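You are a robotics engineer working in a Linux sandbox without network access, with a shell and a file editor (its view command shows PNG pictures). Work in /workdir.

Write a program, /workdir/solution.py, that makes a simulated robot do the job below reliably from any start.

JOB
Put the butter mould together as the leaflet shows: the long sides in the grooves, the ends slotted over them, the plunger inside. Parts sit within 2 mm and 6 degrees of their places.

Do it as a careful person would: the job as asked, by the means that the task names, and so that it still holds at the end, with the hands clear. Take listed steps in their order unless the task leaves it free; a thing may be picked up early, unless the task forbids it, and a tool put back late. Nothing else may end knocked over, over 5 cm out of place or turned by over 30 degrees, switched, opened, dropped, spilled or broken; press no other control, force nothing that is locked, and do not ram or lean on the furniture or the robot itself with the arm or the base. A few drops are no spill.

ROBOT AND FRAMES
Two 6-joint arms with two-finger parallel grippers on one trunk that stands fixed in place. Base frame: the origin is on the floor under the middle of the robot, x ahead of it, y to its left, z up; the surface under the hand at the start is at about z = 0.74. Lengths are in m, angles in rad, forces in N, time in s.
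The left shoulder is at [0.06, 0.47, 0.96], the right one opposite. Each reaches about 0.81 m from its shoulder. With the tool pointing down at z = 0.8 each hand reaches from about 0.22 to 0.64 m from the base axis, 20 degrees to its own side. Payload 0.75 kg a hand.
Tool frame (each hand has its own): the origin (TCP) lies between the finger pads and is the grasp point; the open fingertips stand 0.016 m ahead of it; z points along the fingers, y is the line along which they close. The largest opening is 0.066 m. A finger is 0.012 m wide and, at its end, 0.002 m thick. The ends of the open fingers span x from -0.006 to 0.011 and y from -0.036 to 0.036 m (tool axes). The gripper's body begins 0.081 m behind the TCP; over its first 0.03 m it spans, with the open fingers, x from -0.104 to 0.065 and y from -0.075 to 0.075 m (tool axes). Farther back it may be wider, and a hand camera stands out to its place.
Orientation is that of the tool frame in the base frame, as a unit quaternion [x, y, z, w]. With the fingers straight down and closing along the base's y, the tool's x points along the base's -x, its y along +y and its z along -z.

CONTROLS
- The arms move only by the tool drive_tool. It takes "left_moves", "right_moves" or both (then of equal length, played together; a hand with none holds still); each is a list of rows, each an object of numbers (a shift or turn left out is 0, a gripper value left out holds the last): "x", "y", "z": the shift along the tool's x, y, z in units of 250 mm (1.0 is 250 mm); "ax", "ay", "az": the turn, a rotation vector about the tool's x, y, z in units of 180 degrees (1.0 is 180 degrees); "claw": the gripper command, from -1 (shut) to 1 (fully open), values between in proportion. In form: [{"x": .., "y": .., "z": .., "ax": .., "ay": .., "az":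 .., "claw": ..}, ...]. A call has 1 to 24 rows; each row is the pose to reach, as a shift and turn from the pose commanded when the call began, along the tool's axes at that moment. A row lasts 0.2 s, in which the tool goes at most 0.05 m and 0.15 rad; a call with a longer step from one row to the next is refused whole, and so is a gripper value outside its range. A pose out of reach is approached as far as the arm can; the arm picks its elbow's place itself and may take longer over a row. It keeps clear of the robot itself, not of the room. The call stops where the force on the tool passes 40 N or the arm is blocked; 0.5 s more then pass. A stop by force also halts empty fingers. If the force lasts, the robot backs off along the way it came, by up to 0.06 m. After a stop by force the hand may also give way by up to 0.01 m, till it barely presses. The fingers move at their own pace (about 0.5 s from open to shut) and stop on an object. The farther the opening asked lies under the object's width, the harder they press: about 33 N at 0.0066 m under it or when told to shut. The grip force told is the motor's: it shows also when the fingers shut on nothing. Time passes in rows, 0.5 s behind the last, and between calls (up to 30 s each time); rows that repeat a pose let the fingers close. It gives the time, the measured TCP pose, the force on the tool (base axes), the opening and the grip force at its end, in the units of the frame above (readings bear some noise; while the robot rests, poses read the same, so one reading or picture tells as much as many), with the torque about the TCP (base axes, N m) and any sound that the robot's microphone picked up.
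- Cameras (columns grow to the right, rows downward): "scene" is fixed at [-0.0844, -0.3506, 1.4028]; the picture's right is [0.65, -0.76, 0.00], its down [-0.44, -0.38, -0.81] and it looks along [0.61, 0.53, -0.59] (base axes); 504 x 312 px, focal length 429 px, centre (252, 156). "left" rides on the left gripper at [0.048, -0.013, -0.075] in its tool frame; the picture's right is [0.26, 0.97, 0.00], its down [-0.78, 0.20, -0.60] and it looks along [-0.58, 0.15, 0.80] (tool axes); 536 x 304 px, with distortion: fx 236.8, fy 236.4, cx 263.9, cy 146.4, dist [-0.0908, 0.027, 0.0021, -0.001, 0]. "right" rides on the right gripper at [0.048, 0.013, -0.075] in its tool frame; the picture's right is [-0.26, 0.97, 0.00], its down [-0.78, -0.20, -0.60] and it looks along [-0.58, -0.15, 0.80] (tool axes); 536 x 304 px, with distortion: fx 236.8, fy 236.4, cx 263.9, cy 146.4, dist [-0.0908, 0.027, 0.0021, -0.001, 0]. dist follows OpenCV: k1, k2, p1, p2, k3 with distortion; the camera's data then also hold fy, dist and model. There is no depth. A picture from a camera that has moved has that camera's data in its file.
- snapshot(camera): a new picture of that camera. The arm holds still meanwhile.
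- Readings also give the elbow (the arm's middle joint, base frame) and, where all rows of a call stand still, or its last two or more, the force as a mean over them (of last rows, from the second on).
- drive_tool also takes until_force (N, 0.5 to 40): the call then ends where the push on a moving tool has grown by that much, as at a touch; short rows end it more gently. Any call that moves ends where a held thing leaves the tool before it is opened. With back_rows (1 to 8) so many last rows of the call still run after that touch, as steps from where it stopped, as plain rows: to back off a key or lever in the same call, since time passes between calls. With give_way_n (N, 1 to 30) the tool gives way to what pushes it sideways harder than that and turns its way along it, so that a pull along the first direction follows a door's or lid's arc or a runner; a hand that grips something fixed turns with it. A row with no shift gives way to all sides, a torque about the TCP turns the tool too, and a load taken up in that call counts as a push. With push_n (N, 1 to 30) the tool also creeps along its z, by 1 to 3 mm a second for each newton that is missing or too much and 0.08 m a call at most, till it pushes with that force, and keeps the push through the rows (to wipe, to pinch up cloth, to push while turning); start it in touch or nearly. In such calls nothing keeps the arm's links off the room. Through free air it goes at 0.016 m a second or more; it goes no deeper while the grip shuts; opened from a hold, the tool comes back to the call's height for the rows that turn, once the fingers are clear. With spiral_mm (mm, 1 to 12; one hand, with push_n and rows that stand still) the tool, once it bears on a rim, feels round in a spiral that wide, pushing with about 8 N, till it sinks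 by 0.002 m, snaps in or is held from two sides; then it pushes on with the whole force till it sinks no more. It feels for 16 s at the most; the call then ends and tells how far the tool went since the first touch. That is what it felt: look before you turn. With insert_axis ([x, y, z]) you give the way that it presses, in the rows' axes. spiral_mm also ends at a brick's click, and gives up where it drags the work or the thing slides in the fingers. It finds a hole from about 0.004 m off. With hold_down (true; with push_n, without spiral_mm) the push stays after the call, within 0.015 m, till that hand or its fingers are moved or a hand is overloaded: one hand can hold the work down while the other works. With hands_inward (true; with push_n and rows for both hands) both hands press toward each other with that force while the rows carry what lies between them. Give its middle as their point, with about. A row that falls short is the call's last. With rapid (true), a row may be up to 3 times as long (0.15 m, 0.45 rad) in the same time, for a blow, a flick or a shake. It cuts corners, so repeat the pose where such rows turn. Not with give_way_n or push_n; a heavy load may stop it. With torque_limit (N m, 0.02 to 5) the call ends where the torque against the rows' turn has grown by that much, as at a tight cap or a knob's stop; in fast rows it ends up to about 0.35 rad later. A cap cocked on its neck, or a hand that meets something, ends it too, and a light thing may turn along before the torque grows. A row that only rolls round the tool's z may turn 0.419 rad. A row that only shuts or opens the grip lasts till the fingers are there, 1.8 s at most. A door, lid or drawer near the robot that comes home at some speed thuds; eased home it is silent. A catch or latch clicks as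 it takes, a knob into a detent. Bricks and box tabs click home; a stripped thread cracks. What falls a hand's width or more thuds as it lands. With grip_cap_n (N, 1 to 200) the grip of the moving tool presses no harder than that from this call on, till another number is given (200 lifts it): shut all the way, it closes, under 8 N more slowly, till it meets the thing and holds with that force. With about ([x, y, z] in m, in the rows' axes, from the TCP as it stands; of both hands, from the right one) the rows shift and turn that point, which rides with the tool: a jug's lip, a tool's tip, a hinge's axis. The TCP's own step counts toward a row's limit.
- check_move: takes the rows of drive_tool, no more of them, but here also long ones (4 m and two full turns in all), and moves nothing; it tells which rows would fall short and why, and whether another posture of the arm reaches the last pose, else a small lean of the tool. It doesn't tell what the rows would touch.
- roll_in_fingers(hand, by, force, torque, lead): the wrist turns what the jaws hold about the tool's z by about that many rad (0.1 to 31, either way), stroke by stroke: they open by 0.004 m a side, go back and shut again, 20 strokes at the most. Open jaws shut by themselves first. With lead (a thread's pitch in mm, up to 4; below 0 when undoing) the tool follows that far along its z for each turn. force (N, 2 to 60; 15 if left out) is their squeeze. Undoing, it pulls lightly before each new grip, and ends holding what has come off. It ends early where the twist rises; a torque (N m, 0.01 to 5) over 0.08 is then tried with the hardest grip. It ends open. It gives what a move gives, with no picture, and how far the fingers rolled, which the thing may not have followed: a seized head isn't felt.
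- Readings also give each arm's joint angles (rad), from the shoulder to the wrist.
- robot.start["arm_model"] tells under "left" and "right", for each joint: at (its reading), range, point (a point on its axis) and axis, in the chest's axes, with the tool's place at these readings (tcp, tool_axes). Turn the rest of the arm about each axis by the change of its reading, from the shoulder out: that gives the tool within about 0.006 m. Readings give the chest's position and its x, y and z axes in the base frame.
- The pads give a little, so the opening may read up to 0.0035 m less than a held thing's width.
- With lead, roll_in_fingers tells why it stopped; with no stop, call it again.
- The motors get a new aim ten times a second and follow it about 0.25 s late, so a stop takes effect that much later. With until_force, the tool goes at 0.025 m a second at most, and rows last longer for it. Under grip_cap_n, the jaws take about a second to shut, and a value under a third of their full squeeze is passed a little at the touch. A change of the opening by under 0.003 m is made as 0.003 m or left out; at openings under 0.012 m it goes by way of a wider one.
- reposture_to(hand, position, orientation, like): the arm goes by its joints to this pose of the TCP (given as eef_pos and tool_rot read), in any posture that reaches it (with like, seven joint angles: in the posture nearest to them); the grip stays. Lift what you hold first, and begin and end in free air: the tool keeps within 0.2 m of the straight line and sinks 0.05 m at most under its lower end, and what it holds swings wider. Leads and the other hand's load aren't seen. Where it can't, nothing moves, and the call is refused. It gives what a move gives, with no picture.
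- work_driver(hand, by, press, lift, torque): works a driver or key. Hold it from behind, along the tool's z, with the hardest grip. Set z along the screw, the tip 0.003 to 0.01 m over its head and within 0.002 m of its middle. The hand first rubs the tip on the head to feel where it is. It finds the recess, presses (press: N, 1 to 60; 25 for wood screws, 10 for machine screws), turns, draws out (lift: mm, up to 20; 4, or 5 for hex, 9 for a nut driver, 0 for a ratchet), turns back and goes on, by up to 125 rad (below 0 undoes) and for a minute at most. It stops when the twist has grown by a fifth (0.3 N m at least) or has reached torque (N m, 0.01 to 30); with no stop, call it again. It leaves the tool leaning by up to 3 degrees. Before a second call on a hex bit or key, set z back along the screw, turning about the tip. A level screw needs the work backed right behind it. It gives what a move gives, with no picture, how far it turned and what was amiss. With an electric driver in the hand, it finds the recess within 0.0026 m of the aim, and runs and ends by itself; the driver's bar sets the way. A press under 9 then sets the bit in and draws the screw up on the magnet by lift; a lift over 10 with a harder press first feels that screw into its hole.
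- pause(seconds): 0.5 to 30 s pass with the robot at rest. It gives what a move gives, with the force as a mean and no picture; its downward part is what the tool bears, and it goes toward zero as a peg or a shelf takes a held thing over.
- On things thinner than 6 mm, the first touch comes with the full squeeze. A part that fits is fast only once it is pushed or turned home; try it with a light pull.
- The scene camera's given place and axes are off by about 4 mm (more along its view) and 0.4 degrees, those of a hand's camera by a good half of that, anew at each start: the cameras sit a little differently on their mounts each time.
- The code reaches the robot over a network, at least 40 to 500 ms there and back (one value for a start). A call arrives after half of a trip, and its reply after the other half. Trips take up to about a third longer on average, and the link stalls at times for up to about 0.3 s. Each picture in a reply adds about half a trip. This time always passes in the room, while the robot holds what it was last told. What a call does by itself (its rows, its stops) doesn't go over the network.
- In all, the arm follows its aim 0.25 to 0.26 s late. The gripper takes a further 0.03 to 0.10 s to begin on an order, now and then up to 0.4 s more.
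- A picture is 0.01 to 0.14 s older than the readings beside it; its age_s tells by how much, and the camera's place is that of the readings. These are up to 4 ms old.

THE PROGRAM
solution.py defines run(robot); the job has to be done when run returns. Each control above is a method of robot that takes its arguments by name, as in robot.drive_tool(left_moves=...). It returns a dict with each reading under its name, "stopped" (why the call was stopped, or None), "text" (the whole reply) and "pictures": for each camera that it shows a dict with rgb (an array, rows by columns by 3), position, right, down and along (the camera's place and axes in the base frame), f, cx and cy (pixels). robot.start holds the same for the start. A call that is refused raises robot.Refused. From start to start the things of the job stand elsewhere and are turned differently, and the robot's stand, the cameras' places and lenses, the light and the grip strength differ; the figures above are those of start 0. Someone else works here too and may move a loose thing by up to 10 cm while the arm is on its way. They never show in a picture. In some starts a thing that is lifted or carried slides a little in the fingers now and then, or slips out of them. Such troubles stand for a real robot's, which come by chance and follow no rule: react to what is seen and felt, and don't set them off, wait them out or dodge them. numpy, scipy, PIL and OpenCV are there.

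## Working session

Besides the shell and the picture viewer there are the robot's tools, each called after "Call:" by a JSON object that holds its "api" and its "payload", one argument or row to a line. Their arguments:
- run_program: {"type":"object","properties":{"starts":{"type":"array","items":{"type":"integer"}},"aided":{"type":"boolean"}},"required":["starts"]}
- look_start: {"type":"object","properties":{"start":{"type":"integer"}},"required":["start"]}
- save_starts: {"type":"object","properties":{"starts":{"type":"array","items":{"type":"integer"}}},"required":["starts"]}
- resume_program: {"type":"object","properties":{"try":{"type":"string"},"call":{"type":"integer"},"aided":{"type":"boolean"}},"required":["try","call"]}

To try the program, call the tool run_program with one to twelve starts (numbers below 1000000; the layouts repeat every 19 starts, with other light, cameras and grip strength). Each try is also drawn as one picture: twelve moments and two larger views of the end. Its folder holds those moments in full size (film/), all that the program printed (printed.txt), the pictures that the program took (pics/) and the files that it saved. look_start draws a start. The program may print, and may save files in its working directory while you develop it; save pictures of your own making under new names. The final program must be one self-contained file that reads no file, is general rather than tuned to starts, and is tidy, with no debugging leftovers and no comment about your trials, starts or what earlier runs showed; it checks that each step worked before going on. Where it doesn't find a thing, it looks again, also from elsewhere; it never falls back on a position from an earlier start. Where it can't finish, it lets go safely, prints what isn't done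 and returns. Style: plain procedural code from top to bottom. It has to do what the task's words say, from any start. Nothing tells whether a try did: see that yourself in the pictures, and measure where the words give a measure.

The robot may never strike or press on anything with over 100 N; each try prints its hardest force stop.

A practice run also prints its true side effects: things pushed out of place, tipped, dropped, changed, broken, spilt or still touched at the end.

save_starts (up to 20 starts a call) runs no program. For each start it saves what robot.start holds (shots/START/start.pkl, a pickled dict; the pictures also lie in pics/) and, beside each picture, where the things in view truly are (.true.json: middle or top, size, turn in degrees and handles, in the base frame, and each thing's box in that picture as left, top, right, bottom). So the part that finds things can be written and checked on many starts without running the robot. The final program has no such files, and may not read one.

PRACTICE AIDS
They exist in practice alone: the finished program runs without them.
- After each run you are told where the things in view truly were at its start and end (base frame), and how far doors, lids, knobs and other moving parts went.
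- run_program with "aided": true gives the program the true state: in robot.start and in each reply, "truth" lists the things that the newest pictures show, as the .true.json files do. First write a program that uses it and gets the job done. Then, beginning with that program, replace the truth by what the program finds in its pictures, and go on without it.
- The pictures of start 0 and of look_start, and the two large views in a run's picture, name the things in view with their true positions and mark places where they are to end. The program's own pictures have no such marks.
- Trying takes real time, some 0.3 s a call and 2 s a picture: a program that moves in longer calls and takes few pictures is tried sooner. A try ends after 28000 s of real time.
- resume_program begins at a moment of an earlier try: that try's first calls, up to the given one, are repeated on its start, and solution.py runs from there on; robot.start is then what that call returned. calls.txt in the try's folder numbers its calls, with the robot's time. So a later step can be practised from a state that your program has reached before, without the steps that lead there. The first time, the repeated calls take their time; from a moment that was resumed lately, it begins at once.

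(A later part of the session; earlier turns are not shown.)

```bash
cd /workdir; cat src/p3.py
```

```text
# ---------------------------------------------------------------- the arms

SHOULDER = {"left": np.array([0.06, 0.47, 0.96]), "right": np.array([0.06, -0.47, 0.96])}
UPPER_ARM, FOREARM, HAND = 0.30594, 0.3, 0.2
REACH, WIDEST = 0.59, 66 * MM
TRAVEL_Z = 0.92

# What an arm's readings are off by: each joint's fixed offset, each joint's play (which changes with the posture),
# and the camera's mount. The last six belong to the thing that the arm is measuring itself against.
OFFSET, PLAY, MOUNT, ANCHOR = (slice(i, i + 6) for i in (0, 6, 12, 18))
PLAY_SPREAD = np.array([4, 4, 4, 5, 5, 5]) * 0.001


def tool_at(hand, joints):
    return (shift(*SHOULDER[hand]) @ turn("z", joints[0]) @ turn("y", joints[1]) @ shift(z=UPPER_ARM)
            @ turn("y", joints[2]) @ shift(z=FOREARM) @ turn("z", joints[3]) @ turn("y", joints[4])
            @ turn("z", joints[5]) @ shift(z=HAND))


def wrist_of(hand, tool):
    return tool[:3, 3] - HAND * tool[:3, 2] - SHOULDER[hand]


def joints_for(hand, tool, reach=0.605):
    """The joint angles for a tool pose; one that is too far out is drawn in level."""
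    x, y, z = wrist_of(hand, tool)
    out = min(np.hypot(x, y), np.sqrt(reach ** 2 - z ** 2))
    elbow = np.arccos((out ** 2 + z ** 2 - UPPER_ARM ** 2 - FOREARM ** 2) / (2 * UPPER_ARM * FOREARM))
    shoulder = np.arctan2(out, z) - np.arctan2(FOREARM * np.sin(elbow), UPPER_ARM + FOREARM * np.cos(elbow))
    waist = np.arctan2(y, x)
    rest = inv(turn("z", waist) @ turn("y", shoulder + elbow)) @ tool
    return np.r_[waist, shoulder, elbow, Rotation.from_matrix(rest[:3, :3]).as_euler("ZYZ")]


def read_tool(reply, hand):
    tool = shift(*reply[hand + "_eef_pos"])
    tool[:3, :3] = Rotation.from_quat(reply[hand + "_tool_rot"]).as_matrix()
    return tool


def home_of(robot, hand):
    """A pose up and back on the hand's own side, out of the scene camera's way."""
    shoulder = SHOULDER[hand]
    camera_outside = robot.start["pictures"]["scene"]["position"][1] / shoulder[1] > 1
    swing = -80 * DEG * np.sign(shoulder[1]) * camera_outside
    return shift(*shoulder) @ turn("z", swing) @ shift(0.27, 0, 0.04) @ HALF_TURN @ POINT_DOWN


def make_arm(robot, hand):
    picture, tool = robot.start["pictures"][hand], read_tool(robot.start, hand)
    joints, opening = joints_for(hand, tool), robot.start[hand + "_grip_width"]
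    mount, errors = inv(tool) @ camera_pose(picture), np.zeros(24)
    errors[MOUNT][:2] = find_camera_offset(make_view(picture), mount, opening)
    spread = spread_of([2.5 * DEG] * 6, PLAY_SPREAD, [0.8 * MM, 0.8 * MM, 2 * MM], [0.25 * DEG] * 3, [1] * 6)
    return {"robot": robot, "hand": hand, "mount": mount, "opening": opening, "joints": joints, "goal": joints,
            "aim": joints, "side": np.zeros(6), "trim": np.zeros(6), "miss": np.zeros(6),
            "errors": errors, "spread": spread, "anchor": None, "seen_at": joints, "home": home_of(robot, hand)}


def play_kept(arm, joints):
    """How much of the play in the last picture is still there at these joint angles."""
    return np.exp(-norm(joints - arm["seen_at"]) / 0.6)


def reading_error(arm, joints):
    return arm["errors"][OFFSET] + play_kept(arm, joints) * arm["errors"][PLAY]


def true_tool(arm, which="joints"):
    """Where the tool truly is or, for "goal", where it was last sent."""
    return tool_at(arm["hand"], arm[which] + reading_error(arm, arm[which]))


def true_mount(arm):
    return arm["mount"] @ from_vector(arm["errors"][MOUNT])


def true_camera(arm):
    return true_tool(arm) @ true_mount(arm)


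def goal_for(arm, tool):
    """What the joints have to read for the tool to truly be at this pose."""
    joints = joints_for(arm["hand"], tool, REACH + 3 * MM)
    return joints - reading_error(arm, joints - reading_error(arm, joints))


def trailing(arm, joints):
    """By how much the command has to lead the joints: gravity's sag, and friction against the last motion."""
    out = norm(wrist_of(arm["hand"], tool_at(arm["hand"], joints))[:2])
    sag = np.array([0, -43 * out, -9, 0, 0, 0])
    friction = np.array([4, 25 * out, 7, 2.5, 2.5, 4.5])
    return 0.001 * (sag + friction * arm["side"]) + arm["trim"]


def take_readings(arm, reply):
    arm["joints"] = joints_for(arm["hand"], read_tool(reply, arm["hand"]))
    arm["opening"] = reply[arm["hand"] + "_grip_width"]
    if reply["stopped"]:
        arm["goal"] = arm["aim"] = arm["joints"]
        raise RuntimeError(f"the {arm['hand']} arm was stopped: {reply['stopped']}")


def drive(arm, goals, opening=None):
    """Leads the joints through the goals, one row each, or more where the step is long."""
    hand, aims = arm["hand"], [arm["aim"]]
    for goal in goals:
        arm["side"] = np.where(abs(goal - arm["goal"]) > 0.0002, np.sign(goal - arm["goal"]), arm["side"])
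        arm["goal"] = goal
        last, aim = aims[-1], goal + trailing(arm, goal)
        distance, angle = apart(tool_at(hand, last), tool_at(hand, aim))
        count = int(max(distance / 0.035, angle / 0.11, abs(aim - last).max() / 0.12)) + 1
        aims += list(np.linspace(last, aim, count + 1)[1:])
    grip = {} if opening is None else {"claw": float(2 * opening / WIDEST - 1)}
    for first in range(1, len(aims), 24):
        origin = inv(tool_at(hand, arm["aim"]))
        steps = [to_vector(origin @ tool_at(hand, aim)) / np.repeat([0.25, np.pi], 3) for aim in aims[first:][:24]]
        rows = [dict(zip(("x", "y", "z", "ax", "ay", "az"), step.tolist()), **grip) for step in steps]
        reply = arm["robot"].drive_tool(**{hand + "_moves": rows})
        arm["aim"] = aims[first + len(rows) - 1]
        take_readings(arm, reply)


def straight(arm, start, end, step):
    """Goals along the straight line between two tool poses."""
    vector = to_vector(inv(start) @ end)
    count = int(max(norm(vector[:3]), 0.1 * norm(vector[3:])) / step) + 1
    return [goal_for(arm, start @ from_vector(vector * i / count)) for i in range(1, count + 1)]


def move(arm, *tools, step=15 * MM):
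    """Takes the tool through these poses on straight lines."""
    poses = (true_tool(arm, "goal"),) + tools
    drive(arm, [goal for start, end in zip(poses, tools) for goal in straight(arm, start, end, step)])


def raised(tool, height):
    return shift(z=max(height - tool[2, 3], 0)) @ tool


def travel(arm, tool, opening=None):
    """Up, across over everything on the table, and down to the pose."""
    start, over = true_tool(arm, "goal"), raised(tool, TRAVEL_Z)
    up = straight(arm, start, raised(start, TRAVEL_Z), 25 * MM)
    drive(arm, up + [goal_for(arm, over)] + straight(arm, over, tool, 25 * MM), opening)


def settle(arm, tool, back=(0, 0, 25 * MM)):
    """Comes to the pose from so far back with every joint moving, always the same way, so that friction acts
    the same."""
    goal = goal_for(arm, tool)
    run_up = goal_for(arm, shift(*back) @ tool) - goal + np.array([20, 9, -20, 25, 15, 30]) * 0.001
    arm["trim"] = np.clip(arm["trim"] + 0.35 * arm["miss"], -0.03, 0.03)
    drive(arm, [goal + run_up * share for share in (1, 1, 1, 0.8, 0.6, 0.45, 0.3, 0.2, 0.1, 0, 0, 0, 0)])
    arm["miss"] = goal - arm["joints"]


def set_fingers(arm, opening):
    """Opens or shuts the fingers with the arm's command left as it is."""
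    rows = [{"claw": float(2 * opening / WIDEST - 1)}] * 3
    take_readings(arm, arm["robot"].drive_tool(**{arm["hand"] + "_moves": rows}))


def relax(arm, lift=0.0):
    """Takes the load off a hand that presses on something, without moving it more than by the lift."""
    arm["goal"], arm["side"] = arm["joints"], np.zeros(6)
    drive(arm, [goal_for(arm, shift(z=lift) @ true_tool(arm)) if lift else arm["joints"]])


def renew_aim(arm):
    """Sends the arm, in free air, to where it is already aimed, so that its command is known exactly again."""
    tool = tool_at(arm["hand"], arm["aim"])
    take_readings(arm, arm["robot"].reposture_to(hand=arm["hand"], position=tool[:3, 3].tolist(),
                                                 orientation=Rotation.from_matrix(tool[:3, :3]).as_quat().tolist()))
    arm["trim"] = arm["miss"] = np.zeros(6)


def park(arm):
    if apart(true_tool(arm), arm["home"])[0] > 0.04:
        travel(arm, arm["home"])
        renew_aim(arm)


# ---------------------------------------------------------------- what is where

def make_things():
    """Each thing's pose is given in the frame of what it is on: the table (None), another thing or a camera.
    A part that is "astray" has fallen or is in the other hand, and may be at any height and tilt."""
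    things = {name: {"kind": kind, "on": None, "pose": None} for name, kind in
              (("base", "base"), ("long rack", "block"), ("end rack", "block"), ("plunger", "plunger"))}
    for kind, (number, side) in product(("long", "end"), ((1, 1), (2, -1))):
        things[f"{kind} {number}"] = {"kind": kind, "on": kind + " rack", "pose": shift(0, side * RACK_Y, RACK_FLOOR)}
    return {name: dict(thing, astray=False, last_seen=None, tries=0) for name, thing in things.items()}


def pose_of(cell, name):
    thing = cell["things"][name]
    if thing["on"] in cell["arms"]:
        return true_camera(cell["arms"][thing["on"]]) @ thing["pose"]
    return thing["pose"] if thing["on"] is None else pose_of(cell, thing["on"]) @ thing["pose"]


def things_on(cell, holder):
    return [name for name, thing in cell["things"].items() if thing["on"] == holder and thing["pose"] is not None]


def put_on(cell, name, holder, pose, astray=False):
    """Notes that the thing is at this pose now, on that holder."""
    if holder in cell["arms"]:
        pose = inv(true_camera(cell["arms"][holder])) @ pose
    elif holder:
        pose = inv(pose_of(cell, holder)) @ pose
    cell["things"][name].update(on=holder, pose=pose, astray=astray)
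    drop_anchor(cell["arms"].values(), name)


def drop_anchor(arms, name):
    for arm in arms:
        if arm["anchor"] == name:
            arm["anchor"] = None


def forget(cell, name):
    """Notes that the thing has to be looked for."""
    thing = cell["things"][name]
    if cell["things"].get(thing["on"], thing)["pose"] is not None:
        thing["last_seen"] = pose_of(cell, name)
    thing.update(on=None, pose=None)


def shape_of(cell, name, without=None):
    """The thing's shape together with what stands on it."""
    kind = cell["things"][name]["kind"]
    load = [cell["things"][other] for other in things_on(cell, name) if other != without]
    if kind == "base":
        filled = [np.sign(thing["pose"][1, 3]) for thing in load if thing["kind"] == "long"]
        own = base_shape([side * GROOVE_Y for side in (1, -1) if side not in filled])
    else:
        own = SHAPES[kind]
    return join((own, np.eye(4)), *[(SHAPES[thing["kind"]], thing["pose"]) for thing in load])


def bodies_around(cell, name, frame=np.eye(4)):
    """All else that is known, as (shape, pose in that frame)."""
    names = [other for holder in (None, "left", "right") for other in things_on(cell, holder) if other != name]
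    return [(shape_of(cell, other, name), inv(frame) @ pose_of(cell, other)) for other in names]


def other_arm(cell, arm):
    return cell["arms"]["right" if arm["hand"] == "left" else "left"]


# ---------------------------------------------------------------- looking

def take_view(cell, arm):
    picture = arm["robot"].snapshot(camera=arm["hand"])["pictures"][arm["hand"]]
    arm["joints"] = joints_for(arm["hand"], camera_pose(picture) @ inv(arm["mount"]))
    kept = np.ones(24)
    kept[PLAY] = play_kept(arm, arm["joints"])
    arm["errors"] *= kept
    arm["spread"] *= np.outer(kept, kept)
    arm["spread"][PLAY, PLAY] += spread_of(PLAY_SPREAD) * (1.1 - kept[PLAY] ** 2)
    arm["seen_at"] = arm["joints"]
    view, other = make_view(picture), other_arm(cell, arm)
    hide_fingers(view, inv(true_mount(arm)), arm["opening"])
    if apart(true_tool(arm), true_tool(other))[0] < 0.18:
        hide_fingers(view, inv(true_camera(arm)) @ true_tool(other), other["opening"], 20)
    return view


def loosen(cell, arm, name, distance, angle):
    """Lets the arm's next measurements find the thing about that far from where it was."""
    if arm["anchor"] != name:
        arm["spread"][ANCHOR], arm["spread"][:, ANCHOR], arm["anchor"] = 0, 0, name
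        arm["spread"][ANCHOR, ANCHOR] = spread_of(0, 0, 0.2 * MM, 0.05 * DEG, 0.05 * DEG, 0)
    free = cell["things"][name]["astray"]
    arm["spread"][ANCHOR, ANCHOR] += spread_of(distance, distance, free * distance, [free * angle] * 2, angle)


def expected_sight(arm, errors, pose):
    """The thing's pose in the camera's frame, given the arm's errors, and how it changes with each of them."""
    def sight(errors):
        tool = tool_at(arm["hand"], arm["joints"] + errors[OFFSET] + errors[PLAY])
        return inv(tool @ arm["mount"] @ from_vector(errors[MOUNT])) @ pose @ from_vector(errors[ANCHOR])

    seen = sight(errors)
    return seen, np.array([to_vector(inv(seen) @ sight(errors + nudge)) for nudge in 1e-6 * np.eye(24)]).T / 1e-6


def calibrate(arm, thing, fit):
    """A Kalman update of the arm's errors and of the thing's pose from where the picture shows the thing."""
    errors = arm["errors"]
    for _ in range(3):
        seen, slope = expected_sight(arm, errors, thing["pose"])
        spread = slope @ arm["spread"] @ slope.T
        gain = arm["spread"] @ slope.T @ inv(spread)
        errors = arm["errors"] + gain @ (to_vector(inv(seen) @ fit["pose"]) + slope @ (errors - arm["errors"]))
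    rest = np.eye(24) - gain @ slope
    arm["spread"] = rest @ arm["spread"] @ rest.T + gain @ fit["spread"] @ gain.T
    pose = thing["pose"] @ from_vector(errors[ANCHOR])
    thing["pose"] = pose if thing["astray"] else pose @ shift(z=TABLE_Z - pose[2, 3])
    arm["errors"] = np.r_[errors[:ANCHOR.start], np.zeros(6)]


def centre_fingers(arm, point):
    """A Kalman update of the camera's mount from a point, in the camera's frame, midway between the fingers."""
    def aside(errors):
        return carry(arm["mount"] @ from_vector(errors[MOUNT]), point)[1]

    slope = np.array([aside(arm["errors"] + nudge) - aside(arm["errors"]) for nudge in 1e-6 * np.eye(24)]) / 1e-6
    gain = arm["spread"] @ slope / (slope @ arm["spread"] @ slope + (0.2 * MM) ** 2)
    gain[ANCHOR] = 0
    arm["errors"] = arm["errors"] - gain * aside(arm["errors"])
    rest = np.eye(24) - np.outer(gain, slope)
    arm["spread"] = rest @ arm["spread"] @ rest.T + np.outer(gain, gain) * (0.2 * MM) ** 2


def fit_thing(cell, arm, view, name, start=None):
    guess, slope = expected_sight(arm, arm["errors"], cell["things"][name]["pose"])
    spread = slope @ arm["spread"] @ slope.T
    fit = fit_edges(view, shape_of(cell, name), guess, spread, bodies_around(cell, name, true_camera(arm)),
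                    start=start)
    off = to_vector(inv(guess) @ fit["pose"])
    fit["surprise"] = np.sqrt(off @ inv(spread) @ off)
    fit["merit"] = fit["match"] * (fit["support"] > 20 and fit["surprise"] < 5)
    return fit


def sight(cell, arm, view, name):
    """Measures a thing on the table in this view, also if it has been moved. Tells whether it was found."""
    thing, camera, shape = cell["things"][name], true_camera(arm), shape_of(cell, name)
    drop_anchor([other_arm(cell, arm)], name)
    if arm["anchor"] != name:
        loosen(cell, arm, name, 8 * MM, (4 if thing["astray"] else 2) * DEG)
    before, spread, others = thing["pose"], arm["spread"].copy(), bodies_around(cell, name, camera)
    fit = fit_thing(cell, arm, view, name)
    if fit["merit"] < 0.87:
        near = search_near(view, camera, colour_evidence(view, others), shape, before, np.arange(-12, 13, 4) * DEG, 50)
        fit = max(fit, fit_thing(cell, arm, view, name, inv(camera) @ near[1]), key=lambda fit: fit["merit"])
    if fit["merit"] < 0.8:
        loosen(cell, arm, name, *((20 * MM, 15 * DEG) if thing["astray"] else (0.2, 1.0)))
        rest = shift(*-carry(before, middle_of(shape))[:2], -TABLE_Z) @ before
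        for _, pose in [near] + search_table(view, camera, shape, others, rest)[:2]:
            thing["pose"] = pose if pose[:3, 0] @ before[:3, 0] > 0 else pose @ HALF_TURN
            elsewhere = fit_thing(cell, arm, view, name)
            if elsewhere["merit"] > max(0.75, fit["merit"] + 0.1):
                fit = elsewhere
                break
        else:
            thing["pose"], arm["spread"] = before, spread
    if fit["merit"] > 0.55:
        calibrate(arm, thing, fit)
    return fit["merit"] > 0.55


def measure_part(cell, arm, view, name, spread, slides, pivot=np.eye(4)):
    """Fits one part by itself, in the camera's frame: where it should be or, if that is clearly better, after one
    of the slides. The spread and the slides are given in the pivot's frame."""
    camera, shape = true_camera(arm), SHAPES[cell["things"][name]["kind"]]
    expected, others = inv(camera) @ pose_of(cell, name), bodies_around(cell, name, camera)
    axes = np.kron(np.eye(2), pivot[:3, :3])
    axes[:3, 3:] = np.cross(pivot[:3, 3], pivot[:3, :3].T).T
    stay = fit_edges(view, shape, expected, axes @ spread @ axes.T, others, (5, 4, 3, 2.5))
    if stay["even"] < 0.87:
        loose = axes @ (spread + spread_of(1.5 * MM, 0, 4 * MM, 0.5 * DEG, 3 * DEG, 0.3 * DEG)) @ axes.T
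        best = max((fit_edges(view, shape, expected @ pivot @ slide @ inv(pivot), loose, others) for slide in slides),
                   key=lambda fit: fit["even"])
        if best["even"] > max(stay["even"] + 0.15, 0.75) and best["support"] > stay["support"]:
            return dict(best, slid=True)
    return dict(stay, slid=False)


def search_upright(cell, view, camera, name, least_match=0.75):
    """Looks in this view for a thing that stands anywhere on the table. Tells whether it was found."""
    shape, others, last = shape_of(cell, name), bodies_around(cell, name, camera), cell["things"][name]["last_seen"]
    for score, pose in search_table(view, camera, shape, others)[:2]:
        reach = max(3, 4 * MM * view["focal"] / norm(pose[:3, 3] - camera[:3, 3]))
        fit = fit_edges(view, shape, inv(camera) @ pose, spread_of(0.01, 0.01, 0.003, 0.02, 0.02, 0.1), others,
                        (reach, reach, 3, 2.5, 2))
        if score > 0.35 and fit["match"] > least_match:
            pose, known = camera @ fit["pose"], 0 if last is None else yaw_of(last)
            put_on(cell, name, None, on_table(*pose[:2, 3], known + wrap(yaw_of(pose) - known, np.pi)))
            return True
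    return False


def ways_to_lie(kind):
    """How a fallen part may have come to rest: (roll, pitch, height of its foot)."""
    if kind == "plunger":
        ways = [(0, 0, 0), (102, 0, 0), (0, 118, 0), (25, 0, 0), (0, 20, 0), (75, 0, 0), (0, 0, 22), (102, 0, 22),
                (0, 0, 72), (20, 0, 55), (0, 15, 55)]
    else:
        ways = [(90, 0, 0), (90, 0, 22), (90, 0, 72), (90, 15, 0), (90, -15, 0), (0, 0, 8), (0, 15, 8), (30, 0, 0),
                (60, 0, 0), (120, 0, 0), (150, 0, 0)]
    return [resting(SHAPES[kind], turn("y", pitch * DEG) @ turn("x", roll * DEG), height * MM)
            for roll, pitch, height in ways]


def search_astray(cell, view, camera, name):
    """Looks in this view for a part that may lie anywhere and anyhow. Tells whether it was found."""
    kind = cell["things"][name]["kind"]
    shape, others = SHAPES[kind], bodies_around(cell, name, camera)
    starts = [item for rest in ways_to_lie(kind) for item in search_table(view, camera, shape, others, rest)[:2]]
    starts = [pose for score, pose in starts if score > 0.3] + [cell["things"][name]["last_seen"]]
    overturn = shift(*middle_of(shape)) @ turn("x", np.pi) @ shift(*-middle_of(shape))
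    evidence, found = colour_evidence(view, others), []
    for start, flip in product(starts, [np.eye(4)] if kind == "plunger" else [np.eye(4), overturn]):
        if start is None:
            continue
        fit = {"pose": inv(camera) @ start @ flip}
        for reaches in ((10, 10, 7, 5), (5, 4, 3, 2.5)):
            fit = fit_edges(view, shape, fit["pose"], spread_of([10 * MM] * 3, [10 * DEG] * 3), others, reaches)
        score = slide_shape(view, evidence, shape, fit["pose"], 1)[0]
        if fit["even"] > 0.65 and fit["support"] > 20 and lowest(shape, camera @ fit["pose"]) > TABLE_Z - 10 * MM:
            found.append((fit["even"] + fit["match"] + score, camera @ fit["pose"]))
    if found:
        put_on(cell, name, None, max(found, key=lambda item: item[0])[1], astray=True)
    return bool(found)


def survey(cell, names):
    """Looks for these things with the scene camera."""
    for arm in cell["arms"].values():
        park(arm)
    picture = cell["robot"].snapshot(camera="scene")["pictures"]["scene"]
    view = make_view(picture)
    for name in names:
        search_upright(cell, view, camera_pose(picture), name, 0.55)


def facing(arm, pose):
    """The pose, or the same turned by half, whichever has its x axis toward the arm's shoulder."""
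    return pose if pose[:2, 0] @ (SHOULDER[arm["hand"]] - pose[:3, 3])[:2] > 0 else pose @ HALF_TURN


def reaches(arm, tool, rise=0.0):
    return norm(wrist_of(arm["hand"], shift(z=rise) @ tool)) < REACH


def strain(arm, tool):
    """How near the pose takes the arm to the end of its reach or of a wrist joint's range: 1 at the very end."""
    roll, bend, spin = joints_for(arm["hand"], tool)[3:]
    out = norm(wrist_of(arm["hand"], tool))
    return max(abs(out - 0.39) / (REACH - 0.39), abs(roll) / 2.8, abs(bend - 1.2) / 0.9, abs(spin) / 2.8)


def viewpoint(arm, point, heading, distance):
    """A tool pose that shows the point clear of the fingers, from the heading's side as far as the arm allows."""
    x, y, _ = SHOULDER[arm["hand"]] - point
    for share in (1, 0.75, 0.5, 0.25, 0):
        for lean in np.arange(0, 46 - 30 * share, 5) * DEG:
            tool = turn("z", np.arctan2(y, x) + share * wrap(heading - np.arctan2(y, x))) @ POINT_DOWN
            tool = tool @ turn("y", -lean)
            tool[:3, 3] = point - carry(tool @ arm["mount"], distance * np.array([0, -0.18, 0.984]))
            if reaches(arm, tool):
                return tool
    return tool


def view_from_above(cell, arm, point, distance, swing=0.0):
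    """Takes a picture of the point, from the shoulder's side or so far round from there."""
    x, y, _ = SHOULDER[arm["hand"]] - point
    laden = bool(things_on(cell, arm["hand"]))
    park(other_arm(cell, arm))
    travel(arm, viewpoint(arm, point, np.arctan2(y, x) + swing, max(distance, 0.31 * laden)), None if laden else WIDEST)
    return take_view(cell, arm)


def nearest_arm(cell, point):
    return cell["arms"]["left" if point[1] > 0 else "right"]


def locate(cell, name):
    """If the thing's place isn't known, looks for it where it was last and then all over the table."""
    thing = cell["things"][name]
    search = search_upright if thing["kind"] in ("base", "block") else search_astray
    stops = [(x, y, 0.36, 0) for x, y in ((0.5, 0.15), (0.52, 0.55), (0.55, -0.15), (0.34, 0.3), (0.34, -0.05),
                                          (0.6, 0.35), (0.34, 0.62))]
    if thing["last_seen"] is not None:
        stops = [(*thing["last_seen"][:2, 3], 0.28, swing) for swing in (0, 0.9, -0.9)] + stops
    for x, y, distance, swing in stops:
        if thing["pose"] is None:
            arm = nearest_arm(cell, (x, y))
            view = view_from_above(cell, arm, np.array([x, y, TABLE_Z]), distance, swing)
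            search(cell, view, true_camera(arm), name)
    if thing["pose"] is None:
        raise RuntimeError(f"the {name} wasn't found")


def look_at(cell, arm, name):
    """Measures a thing with the hand's camera and gives the view. Looks again, also from elsewhere, if need be."""
    for swing, distance in ((0, 0.24), (0.7, 0.3), (-0.7, 0.3), (0, 0.24)):
        expected = carry(pose_of(cell, name), middle_of(shape_of(cell, name)))
        view = view_from_above(cell, arm, expected, distance, swing)
        found = sight(cell, arm, view, name)
        if found and norm(carry(pose_of(cell, name), middle_of(shape_of(cell, name))) - expected) < 20 * MM:
            return view
    forget(cell, name)
    raise RuntimeError(f"the {name} isn't where it was")
```

```bash
cd /workdir; cat src/p4.py
```

```text
# ---------------------------------------------------------------- choosing a grip

GRIPS = {"long": shift(20 * MM, 0, LONG_HEIGHT - 18 * MM), "end": shift(z=END_HEIGHT - 18 * MM),
         "plunger": shift(z=71 * MM)}
# What the fingers span when they take a part from its top, and from its side.
WIDTHS = {"long": (THICK, LONG_HEIGHT), "end": (THICK, END_HEIGHT), "plunger": (KNOB, STEM)}
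# Where the base or a draining block is held to draw it: middle, width and gripping height of the strip between a
# groove and the outer side, or of the long side that stands in that groove.
HANDLES = {"base": (53.1 * MM, 28.8 * MM, 33 * MM), "block": (41.8 * MM, 16.5 * MM, 29 * MM),
           "long": (GROOVE_Y, THICK, 57 * MM)}


def list_grips(kind):
    """The ways to take a part, the best first, as (cost, the tool's pose in the part's frame). The tool leans
    where the arm's reach calls for it. Grips from the side are for a part that has fallen."""
    if kind == "plunger":
        spins = [turn("z", angle * DEG) for angle in range(0, 360, 15)]
        tops = [(0.16 * (abs(spin[0, 0]) > 0.01), spin @ GRIPS[kind]) for spin in spins]
        sides = [spin @ shift(0, -3 * MM, 36 * MM) @ turn("x", -np.pi / 2) @ ACROSS for spin in spins]
    else:
        spins, (usual, _, height) = (np.eye(4), HALF_TURN), GRIPS[kind][:3, 3]
        tops = [(0.7 * (x != usual) + abs(x - usual), spin @ shift(x, 0, height))
                for spin, x in product(spins, MM * np.array([0, 20, -20, 38, -38]))]
        sides = [spin @ shift(x, 2 * MM, WIDTHS[kind][1] / 2) @ turn("x", -np.pi / 2)
                 for spin, x in product(spins, MM * np.array([17, -17, 43, -43]))]
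    grips = []
    for lean in np.arange(0, 37, 3) * DEG:
        tool = POINT_DOWN @ turn("y", -lean)
        grips += [(cost + lean, top @ tool) for cost, top in tops]
        grips += [(2 + lean + 10 * norm(tips[:2, 3]), tips @ spin @ tool @ shift(z=-FINGERTIP))
                  for tips, spin in product(sides, (np.eye(4), HALF_TURN))]
    return sorted(grips, key=lambda item: item[0])


ALL_GRIPS = {kind: list_grips(kind) for kind in GRIPS}


def from_side(grip):
    return grip[2, 2] > -0.68


def width_at(kind, grip):
    return WIDTHS[kind][int(from_side(grip))]


def opening_for(kind, grip):
    return min(width_at(kind, grip) + 23 * MM, WIDEST)


def toward_shoulder(arm, tool):
    """The cosine of the angle, seen from above, between the tool's x axis and the way to the shoulder."""
    way = (SHOULDER[arm["hand"]] - tool[:3, 3])[:2]
    return tool[:2, 0] @ way / norm(way)


def plan_part_grip(arm, kind, pose, bodies=()):
    """The best (cost, grip) with which the arm gets at the part without touching the bodies; or (inf, None)."""
    for cost, grip in ALL_GRIPS[kind]:
        tool = pose @ grip
        steep, turned = -tool[2, 2], toward_shoulder(arm, tool)
        if (steep > np.cos(50 * DEG) and turned >= 0 and reaches(arm, tool, 30 * MM) and strain(arm, tool) < 1
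                and not collides(hand_points(tool, opening_for(kind, grip)), bodies)):
            return cost, grip
    return np.inf, None


def plan_grip(arm, pose, grip, most=36 * DEG):
    """The tool's pose at a grip on an upright thing, leaning as little as the arm's reach allows; or None."""
    for lean in np.arange(0, most + DEG, 3 * DEG):
        tool = inv(pose) @ facing(arm, pose) @ grip @ POINT_DOWN @ turn("y", -lean)
        if reaches(arm, pose @ tool, 30 * MM):
            return tool
    return None


def best_hand(cell, name):
    """The arm that gets at the part best, and its grip, which is None if there is no way. A part that comes up
    on its side has to change hands, and is wanted in the left."""
    kind, pose, bodies = cell["things"][name]["kind"], pose_of(cell, name), bodies_around(cell, name)
    left, right = (plan_part_grip(arm, kind, pose, bodies) for arm in cell["arms"].values())
    if right[1] is None:
        return cell["arms"]["left"] if left[1] is not None else nearest_arm(cell, pose[:3, 3]), left[1]
    if right[0] + (-0.2 if from_side(right[1]) else 0.28) < left[0]:
        return cell["arms"]["right"], right[1]
    return cell["arms"]["left"], left[1]


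def grip_on(cell, arm, name):
    """The tool's pose in the frame of the part that it holds."""
    return inv(true_mount(arm) @ cell["things"][name]["pose"])


def clearance(cell, name, pose):
    """How far the thing would be from all else on the table at this pose."""
    own = carry(pose, shape_of(cell, name)["points"][::5])[:, :2]
    rest = np.vstack([carry(pose_of(cell, other), shape_of(cell, other)["points"][::5])[:, :2]
                      for other in things_on(cell, None) if other != name])
    return norm(own[:, None] - rest, axis=2).min()


# ---------------------------------------------------------------- handling the things

def close_in(cell, arm, name, grip, opening, sideways=1.5 * MM):
    """Brings the open hand to the grip on a thing, measuring the thing again on the way."""
    planned = pose_of(cell, name)
    travel(arm, planned @ grip @ shift(z=-65 * MM), opening)
    for attempt in range(12):
        if not sight(cell, arm, take_view(cell, arm), name) or apart(pose_of(cell, name), planned)[0] > 12 * MM:
            raise RuntimeError(f"the {name} has moved")
        target = pose_of(cell, name) @ grip
        off = to_vector(inv(target) @ true_tool(arm)) / (1 + 0.1 * attempt)
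        if norm(off[:3]) < 2 * MM and abs(off[1]) < sideways and norm(off[3:]) < 1.2 * DEG:
            return
        settle(arm, target, -60 * MM * target[:3, 2])
    raise RuntimeError(f"the hand didn't get to its place at the {name}")


def shut_on(arm, name, width):
    set_fingers(arm, 0)
    if abs(arm["opening"] - width) > 4.5 * MM:
        raise RuntimeError(f"the fingers missed the {name}")


def let_go(arm, opening):
    relax(arm)
    set_fingers(arm, opening)
    move(arm, true_tool(arm, "goal") @ shift(z=-55 * MM), step=10 * MM)


def holds(arm):
    return arm["opening"] > 5 * MM


def check_hold(cell, arm, view, name, fresh=False):
    """Measures the part in the fingers if the grip is fresh or the part has slid. Tells whether it was seen."""
    if not holds(arm):
        raise RuntimeError(f"the {name} isn't in the fingers")
    spread = spread_of([0.3 * MM] * 3, 0.3 * DEG, 0.2 * DEG, 0.3 * DEG)
    if fresh:
        spread += spread_of([MM] * 3, 0, DEG, 0) + spread_of(0, 0, 0, 0.7 * DEG, 0, DEG) * (name == "plunger")
    for across in ([0], [-8, 8]):
        slides = [shift(x * MM, 0, z * MM) for x in across for z in range(-4, 21, 4)]
        fit = measure_part(cell, arm, view, name, spread, slides, grip_on(cell, arm, name))
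        if fit["even"] > 0.6:
            if fresh or fit["slid"]:
                cell["things"][name]["pose"] = fit["pose"]
            return True
    return False


def grasp(cell, arm, name, grip, pose):
    """Shuts the fingers on the part at that pose. They centre it, and square up a board."""
    off = to_vector(inv(true_tool(arm)) @ pose @ grip)
    off[[1] if name == "plunger" else [1, 3, 5]] = 0
    shut_on(arm, name, width_at(cell["things"][name]["kind"], grip))
    put_on(cell, name, arm["hand"], true_tool(arm) @ from_vector(off) @ inv(grip))
    cell["things"][name]["tries"] = 0


def lift(cell, arm, name):
    """Lifts the part that has just been grasped, and measures how it sits in the fingers."""
    move(arm, shift(z=40 * MM) @ true_tool(arm, "goal"), step=8 * MM)
    seen, grip = check_hold(cell, arm, take_view(cell, arm), name, fresh=True), grip_on(cell, arm, name)
    if seen and name != "plunger" and not from_side(grip):
        centre_fingers(arm, carry(cell["things"][name]["pose"], grip[:3, 3] * [1, 0, 1]))


def pick_up(cell, arm, name, grip):
    """Takes the part with the tool at this pose in its frame. At a part on its side the fingertips feel their
    way down to what it lies on."""
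    thing = cell["things"][name]
    target = (thing["pose"] if thing["on"] else np.eye(4)) @ grip
    if from_side(grip):
        close_in(cell, arm, thing["on"] or name, target @ shift(z=-7 * MM), opening_for(thing["kind"], grip), 0.8 * MM)
        move(arm, true_tool(arm, "goal") @ shift(z=17 * MM), step=2 * MM)
        relax(arm)
    else:
        close_in(cell, arm, thing["on"] or name, target, opening_for(thing["kind"], grip))
    grasp(cell, arm, name, grip, pose_of(cell, name))
    lift(cell, arm, name)


def drag(cell, arm, name, fits, farthest, widest_turn):
    """Takes hold of the base or a draining block and draws it, as little as will do, to where fits(pose)."""
    pose, kind = pose_of(cell, name), cell["things"][name]["kind"]
    side = np.sign(pose[:2, 1] @ (SHOULDER[arm["hand"]] - pose[:3, 3])[:2])
    if kind == "base" and any(side * cell["things"][part]["pose"][1, 3] > 0.02 for part in things_on(cell, name)):
        kind = "long"
    middle, width, height = HANDLES[kind]
    handle = shift(y=middle * side)
    grips = (plan_grip(arm, pose @ handle, shift(along, 0, height), most)
             for along, most in ((0, 0), (20 * MM, 0), (30 * MM, 36 * DEG)))
    grip = next((handle @ grip for grip in grips if grip is not None), None)
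    x, y, _ = SHOULDER[arm["hand"]] - pose[:3, 3]
    room = min(clearance(cell, name, pose) - 2 * MM, 25 * MM)
    moves = product(np.arange(0, farthest + MM, 10 * MM), np.arange(-60, 61, 20) * DEG,
                    np.arange(-widest_turn, widest_turn + DEG, 5 * DEG))
    for far, way, twist in sorted(moves, key=lambda move: move[0] + 0.002 * abs(move[1]) + 0.1 * abs(move[2])):
        step = far * np.array([np.cos(np.arctan2(y, x) + way), np.sin(np.arctan2(y, x) + way)])
        path = [shift(*step * share) @ pose @ turn("z", twist * share) for share in (0.25, 0.5, 0.75, 1)]
        if grip is not None and fits(path[-1]) and min(clearance(cell, name, spot) for spot in path) > room:
            break
    else:
        raise RuntimeError(f"the {name} can't be brought within reach")
    opening = width + (23 * MM if kind == "long" else 7 * MM)
    close_in(cell, arm, name, grip, opening)
    shut_on(arm, name, width)
    held = inv(true_tool(arm)) @ pose_of(cell, name)
    move(arm, path[-1] @ inv(pose) @ true_tool(arm, "goal"), step=8 * MM)
    pose = true_tool(arm) @ held
    cell["things"][name]["pose"] = on_table(*pose[:2, 3], yaw_of(pose))
    loosen(cell, arm, name, 5 * MM, 2 * DEG)
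    let_go(arm, opening)


def pull_clear(cell, arm, name):
    """Sets the shut fingertips on a fallen part that can't be gripped, and draws it toward open table."""
    shape, pose = shape_of(cell, name), pose_of(cell, name)
    middle = carry(pose, middle_of(shape))
    top = 1 - cast(np.array([[0, 0, 1.0]]), [(shape, inv(shift(*middle[:2], 1) @ POINT_DOWN) @ pose)])[0][0]
    crowd = np.vstack([carry(body, other["points"]) for other, body in bodies_around(cell, name)])

    def unease(step):
        far = norm(middle + step - SHOULDER[arm["hand"]])
        return (np.exp(-norm((crowd - middle - step)[:, :2], axis=1) / 0.04).mean() + 10 * max(far - 0.5, 0) ** 2
                + 10 * max(0.33 - middle[0] - step[0], 0) ** 2)

    step = min((turn("z", way * DEG)[:3, 0] * 60 * MM for way in range(0, 360, 20)), key=unease)
    x, y, _ = SHOULDER[arm["hand"]] - middle
    spot = shift(*middle[:2], max(top, middle[2])) @ turn("z", np.arctan2(y, x))
    grip = plan_grip(arm, spot, np.eye(4), 45 * DEG)
    if grip is None:
        raise RuntimeError(f"the {name} is out of reach")
    tool = spot @ grip @ shift(z=-FINGERTIP)
    travel(arm, shift(z=25 * MM) @ tool, 0)
    move(arm, shift(z=-7 * MM) @ tool, shift(z=-10 * MM) @ shift(*step) @ tool, step=5 * MM)
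    move(arm, shift(z=50 * MM) @ true_tool(arm, "goal"))
    forget(cell, name)


def free_spot(cell, arm, name, rest):
    """The roomiest spot where the arm can set its part down, resting like this, for the left hand to take."""
    grip, again = grip_on(cell, arm, name), GRIPS[cell["things"][name]["kind"]] @ POINT_DOWN
    spots = []
    for x, y, swing in product(np.arange(0.30, 0.47, 0.02), np.arange(-0.1, 0.7, 0.025), (0, 0.6, -0.6)):
        heading = np.arctan2(SHOULDER[arm["hand"]][1] - y, SHOULDER[arm["hand"]][0] - x)
        spot = on_table(x, y, heading + swing - yaw_of(rest @ grip))
        if reaches(arm, spot @ rest @ grip, 0.06) and reaches(cell["arms"]["left"], spot @ again, 0.1):
            effort = 0.01 * abs(swing) + 0.02 * norm((spot - true_tool(arm))[:2, 3]) + 0.3 * max(0.36 - x, 0)
            spots.append((min(clearance(cell, name, spot @ rest), 0.07) - effort, spot @ rest))
    if not spots:
        raise RuntimeError(f"there is no spot to put the {name} on")
    return max(spots, key=lambda item: item[0])[1]


def put_down(cell, arm, name):
    """Stands the held part on the table, or lays it there if it is held from its side, and lets go of it."""
    kind, grip = cell["things"][name]["kind"], grip_on(cell, arm, name)
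    rest = resting(SHAPES[kind], POINT_DOWN @ inv(grip)) if from_side(grip) else np.eye(4)
    spot = free_spot(cell, arm, name, rest)
    park(other_arm(cell, arm))
    travel(arm, shift(z=40 * MM) @ spot @ grip)
    check_hold(cell, arm, take_view(cell, arm), name)
    settle(arm, shift(z=5 * MM) @ spot @ grip_on(cell, arm, name))
    move(arm, shift(z=-10 * MM) @ true_tool(arm, "goal"), step=2 * MM)
    pose = pose_of(cell, name)
    put_on(cell, name, None, pose if from_side(grip) else on_table(*pose[:2, 3], yaw_of(pose)), from_side(grip))
    let_go(arm, min(width_at(kind, grip) + 30 * MM, WIDEST))


def plan_meeting(giver, taker, kind, held):
    """The part's pose and the taker's grip for a change of hands, with the two tools in a V between the arms."""
    busy = cKDTree(hand_points(held, width_at(kind, held)))
    plans = []
    for cost, grip in ALL_GRIPS[kind]:
        gap = busy.query(hand_points(grip, opening_for(kind, grip)))[0].min() if grip[2, 2] < -0.999 else 0
        for x, y, swing, tilt in product((0.34, 0.4), (-0.05, 0, 0.05), (-0.6, -0.3, 0, 0.3, 0.6), (-0.2, 0, 0.2)):
            if gap > 3 * MM:
                frame = turn("z", swing - np.sign(SHOULDER[giver["hand"]][1]) * np.pi / 2) @ turn("y", tilt)
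                ways = np.array([held[:3, 2] - grip[:3, 2], -held[:3, 2] - grip[:3, 2]])
                pose = from_vector(np.r_[0, 0, 0, Rotation.align_vectors(frame[:3, [0, 2]].T, ways)[0].as_rotvec()])
                pose = shift(x, y, 0.9) @ pose @ shift(*-grip[:3, 3])
                worst = max(strain(giver, pose @ held), strain(taker, pose @ grip),
                            strain(taker, pose @ grip @ shift(z=-0.14)))
                plans.append((max(worst, 0.8) + 0.1 * (worst + cost) - 20 * min(gap, 12 * MM), worst, pose, grip))
    plans = [plan for plan in plans if plan[1] < 1]
    return min(plans, key=lambda plan: plan[0])[2:] if plans else None


def hand_over(cell, giver, name):
    """Passes a part that is held from its side to the other hand, which takes it by its top."""
    taker, thing = other_arm(cell, giver), cell["things"][name]
    plan = plan_meeting(giver, taker, thing["kind"], grip_on(cell, giver, name))
    if plan is None:
        return put_down(cell, giver, name)
    pose, grip = plan
    opening, held = opening_for(thing["kind"], grip), thing["pose"]
    look_at(cell, taker, "base")
    park(taker)
    travel(giver, pose @ grip_on(cell, giver, name))
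    put_on(cell, name, None, pose_of(cell, name), astray=True)
    try:
        travel(taker, thing["pose"] @ grip @ shift(z=-0.14), opening)
        if not sight(cell, taker, take_view(cell, taker), name):
            raise RuntimeError(f"the {name} wasn't seen in the other hand")
        close_in(cell, taker, name, grip, opening)
    finally:
        pose = thing["pose"]
        thing.update(on=giver["hand"], pose=held, astray=False)
    grasp(cell, taker, name, grip, pose)
    let_go(giver, WIDEST)
    move(giver, true_tool(giver, "goal") @ shift(z=-60 * MM))
    park(giver)
    lift(cell, taker, name)


def take(cell, name):
    """Picks the part up with the hand that gets at it best; if none does, draws it or its block to a better spot."""
    thing = cell["things"][name]
    thing["tries"] += 1
    if thing["tries"] % 4 == 0:
        forget(cell, name)
    kind, holder = thing["kind"], thing["on"] or name
    locate(cell, holder)
    arm = best_hand(cell, name)[0]
    view = look_at(cell, arm, holder)
    on_block = cell["things"][holder]["kind"] == "block"
    if on_block:
        fit = measure_part(cell, arm, view, name, spread_of(MM, MM, 0.5 * MM, DEG, 0.3 * DEG, 0.5 * DEG),
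                           [shift(x * MM) for x in range(-18, 19, 6)])
        if fit["slid"]:
            thing["pose"] = thing["pose"] @ shift((inv(pose_of(cell, name)) @ true_camera(arm) @ fit["pose"])[0, 3])
    if thing["astray"]:
        for other in things_on(cell, None):
            if other != name and norm((pose_of(cell, other) - thing["pose"])[:2, 3]) < 0.17:
                sight(cell, arm, view, other)
    grip = plan_part_grip(arm, kind, pose_of(cell, name), bodies_around(cell, name))[1]
    say("GRIP", name, arm["hand"], None if grip is None else fmt(grip), "at", fmt(pose_of(cell, name)))
    if grip is not None:
        pick_up(cell, arm, name, grip)
    elif on_block:
        drag(cell, arm, holder, lambda spot: plan_part_grip(arm, kind, spot @ thing["pose"])[0] < 31 * DEG,
             40 * MM, 20 * DEG)
    elif best_hand(cell, name)[1] is None:
        pull_clear(cell, arm, name)


def sits_well(cell, name):
    """Whether the left hand holds the part at the usual spot, deep enough, and nearly straight down."""
    thing = cell["things"][name]
    if thing["on"] != "left":
        return False
    grip, usual = grip_on(cell, cell["arms"]["left"], name), GRIPS[thing["kind"]]
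    return (grip[2, 2] < -np.cos(25 * DEG) and grip[2, 3] < usual[2, 3] + 15 * MM
            and abs(grip[0, 3] * np.sign(grip[0, 0]) - usual[0, 3]) < 12 * MM)


def fetch(cell, name):
    """Gets the part into the left hand, by way of the other hand and the table if the first grip won't do."""
    for _ in range(10):
        arm = cell["arms"].get(cell["things"][name]["on"])
        if sits_well(cell, name):
            return
        if arm is None:
            take(cell, name)
        elif from_side(grip_on(cell, arm, name)):
            hand_over(cell, arm, name)
        else:
            put_down(cell, arm, name)
    raise RuntimeError(f"the {name} didn't come into the left hand")
```

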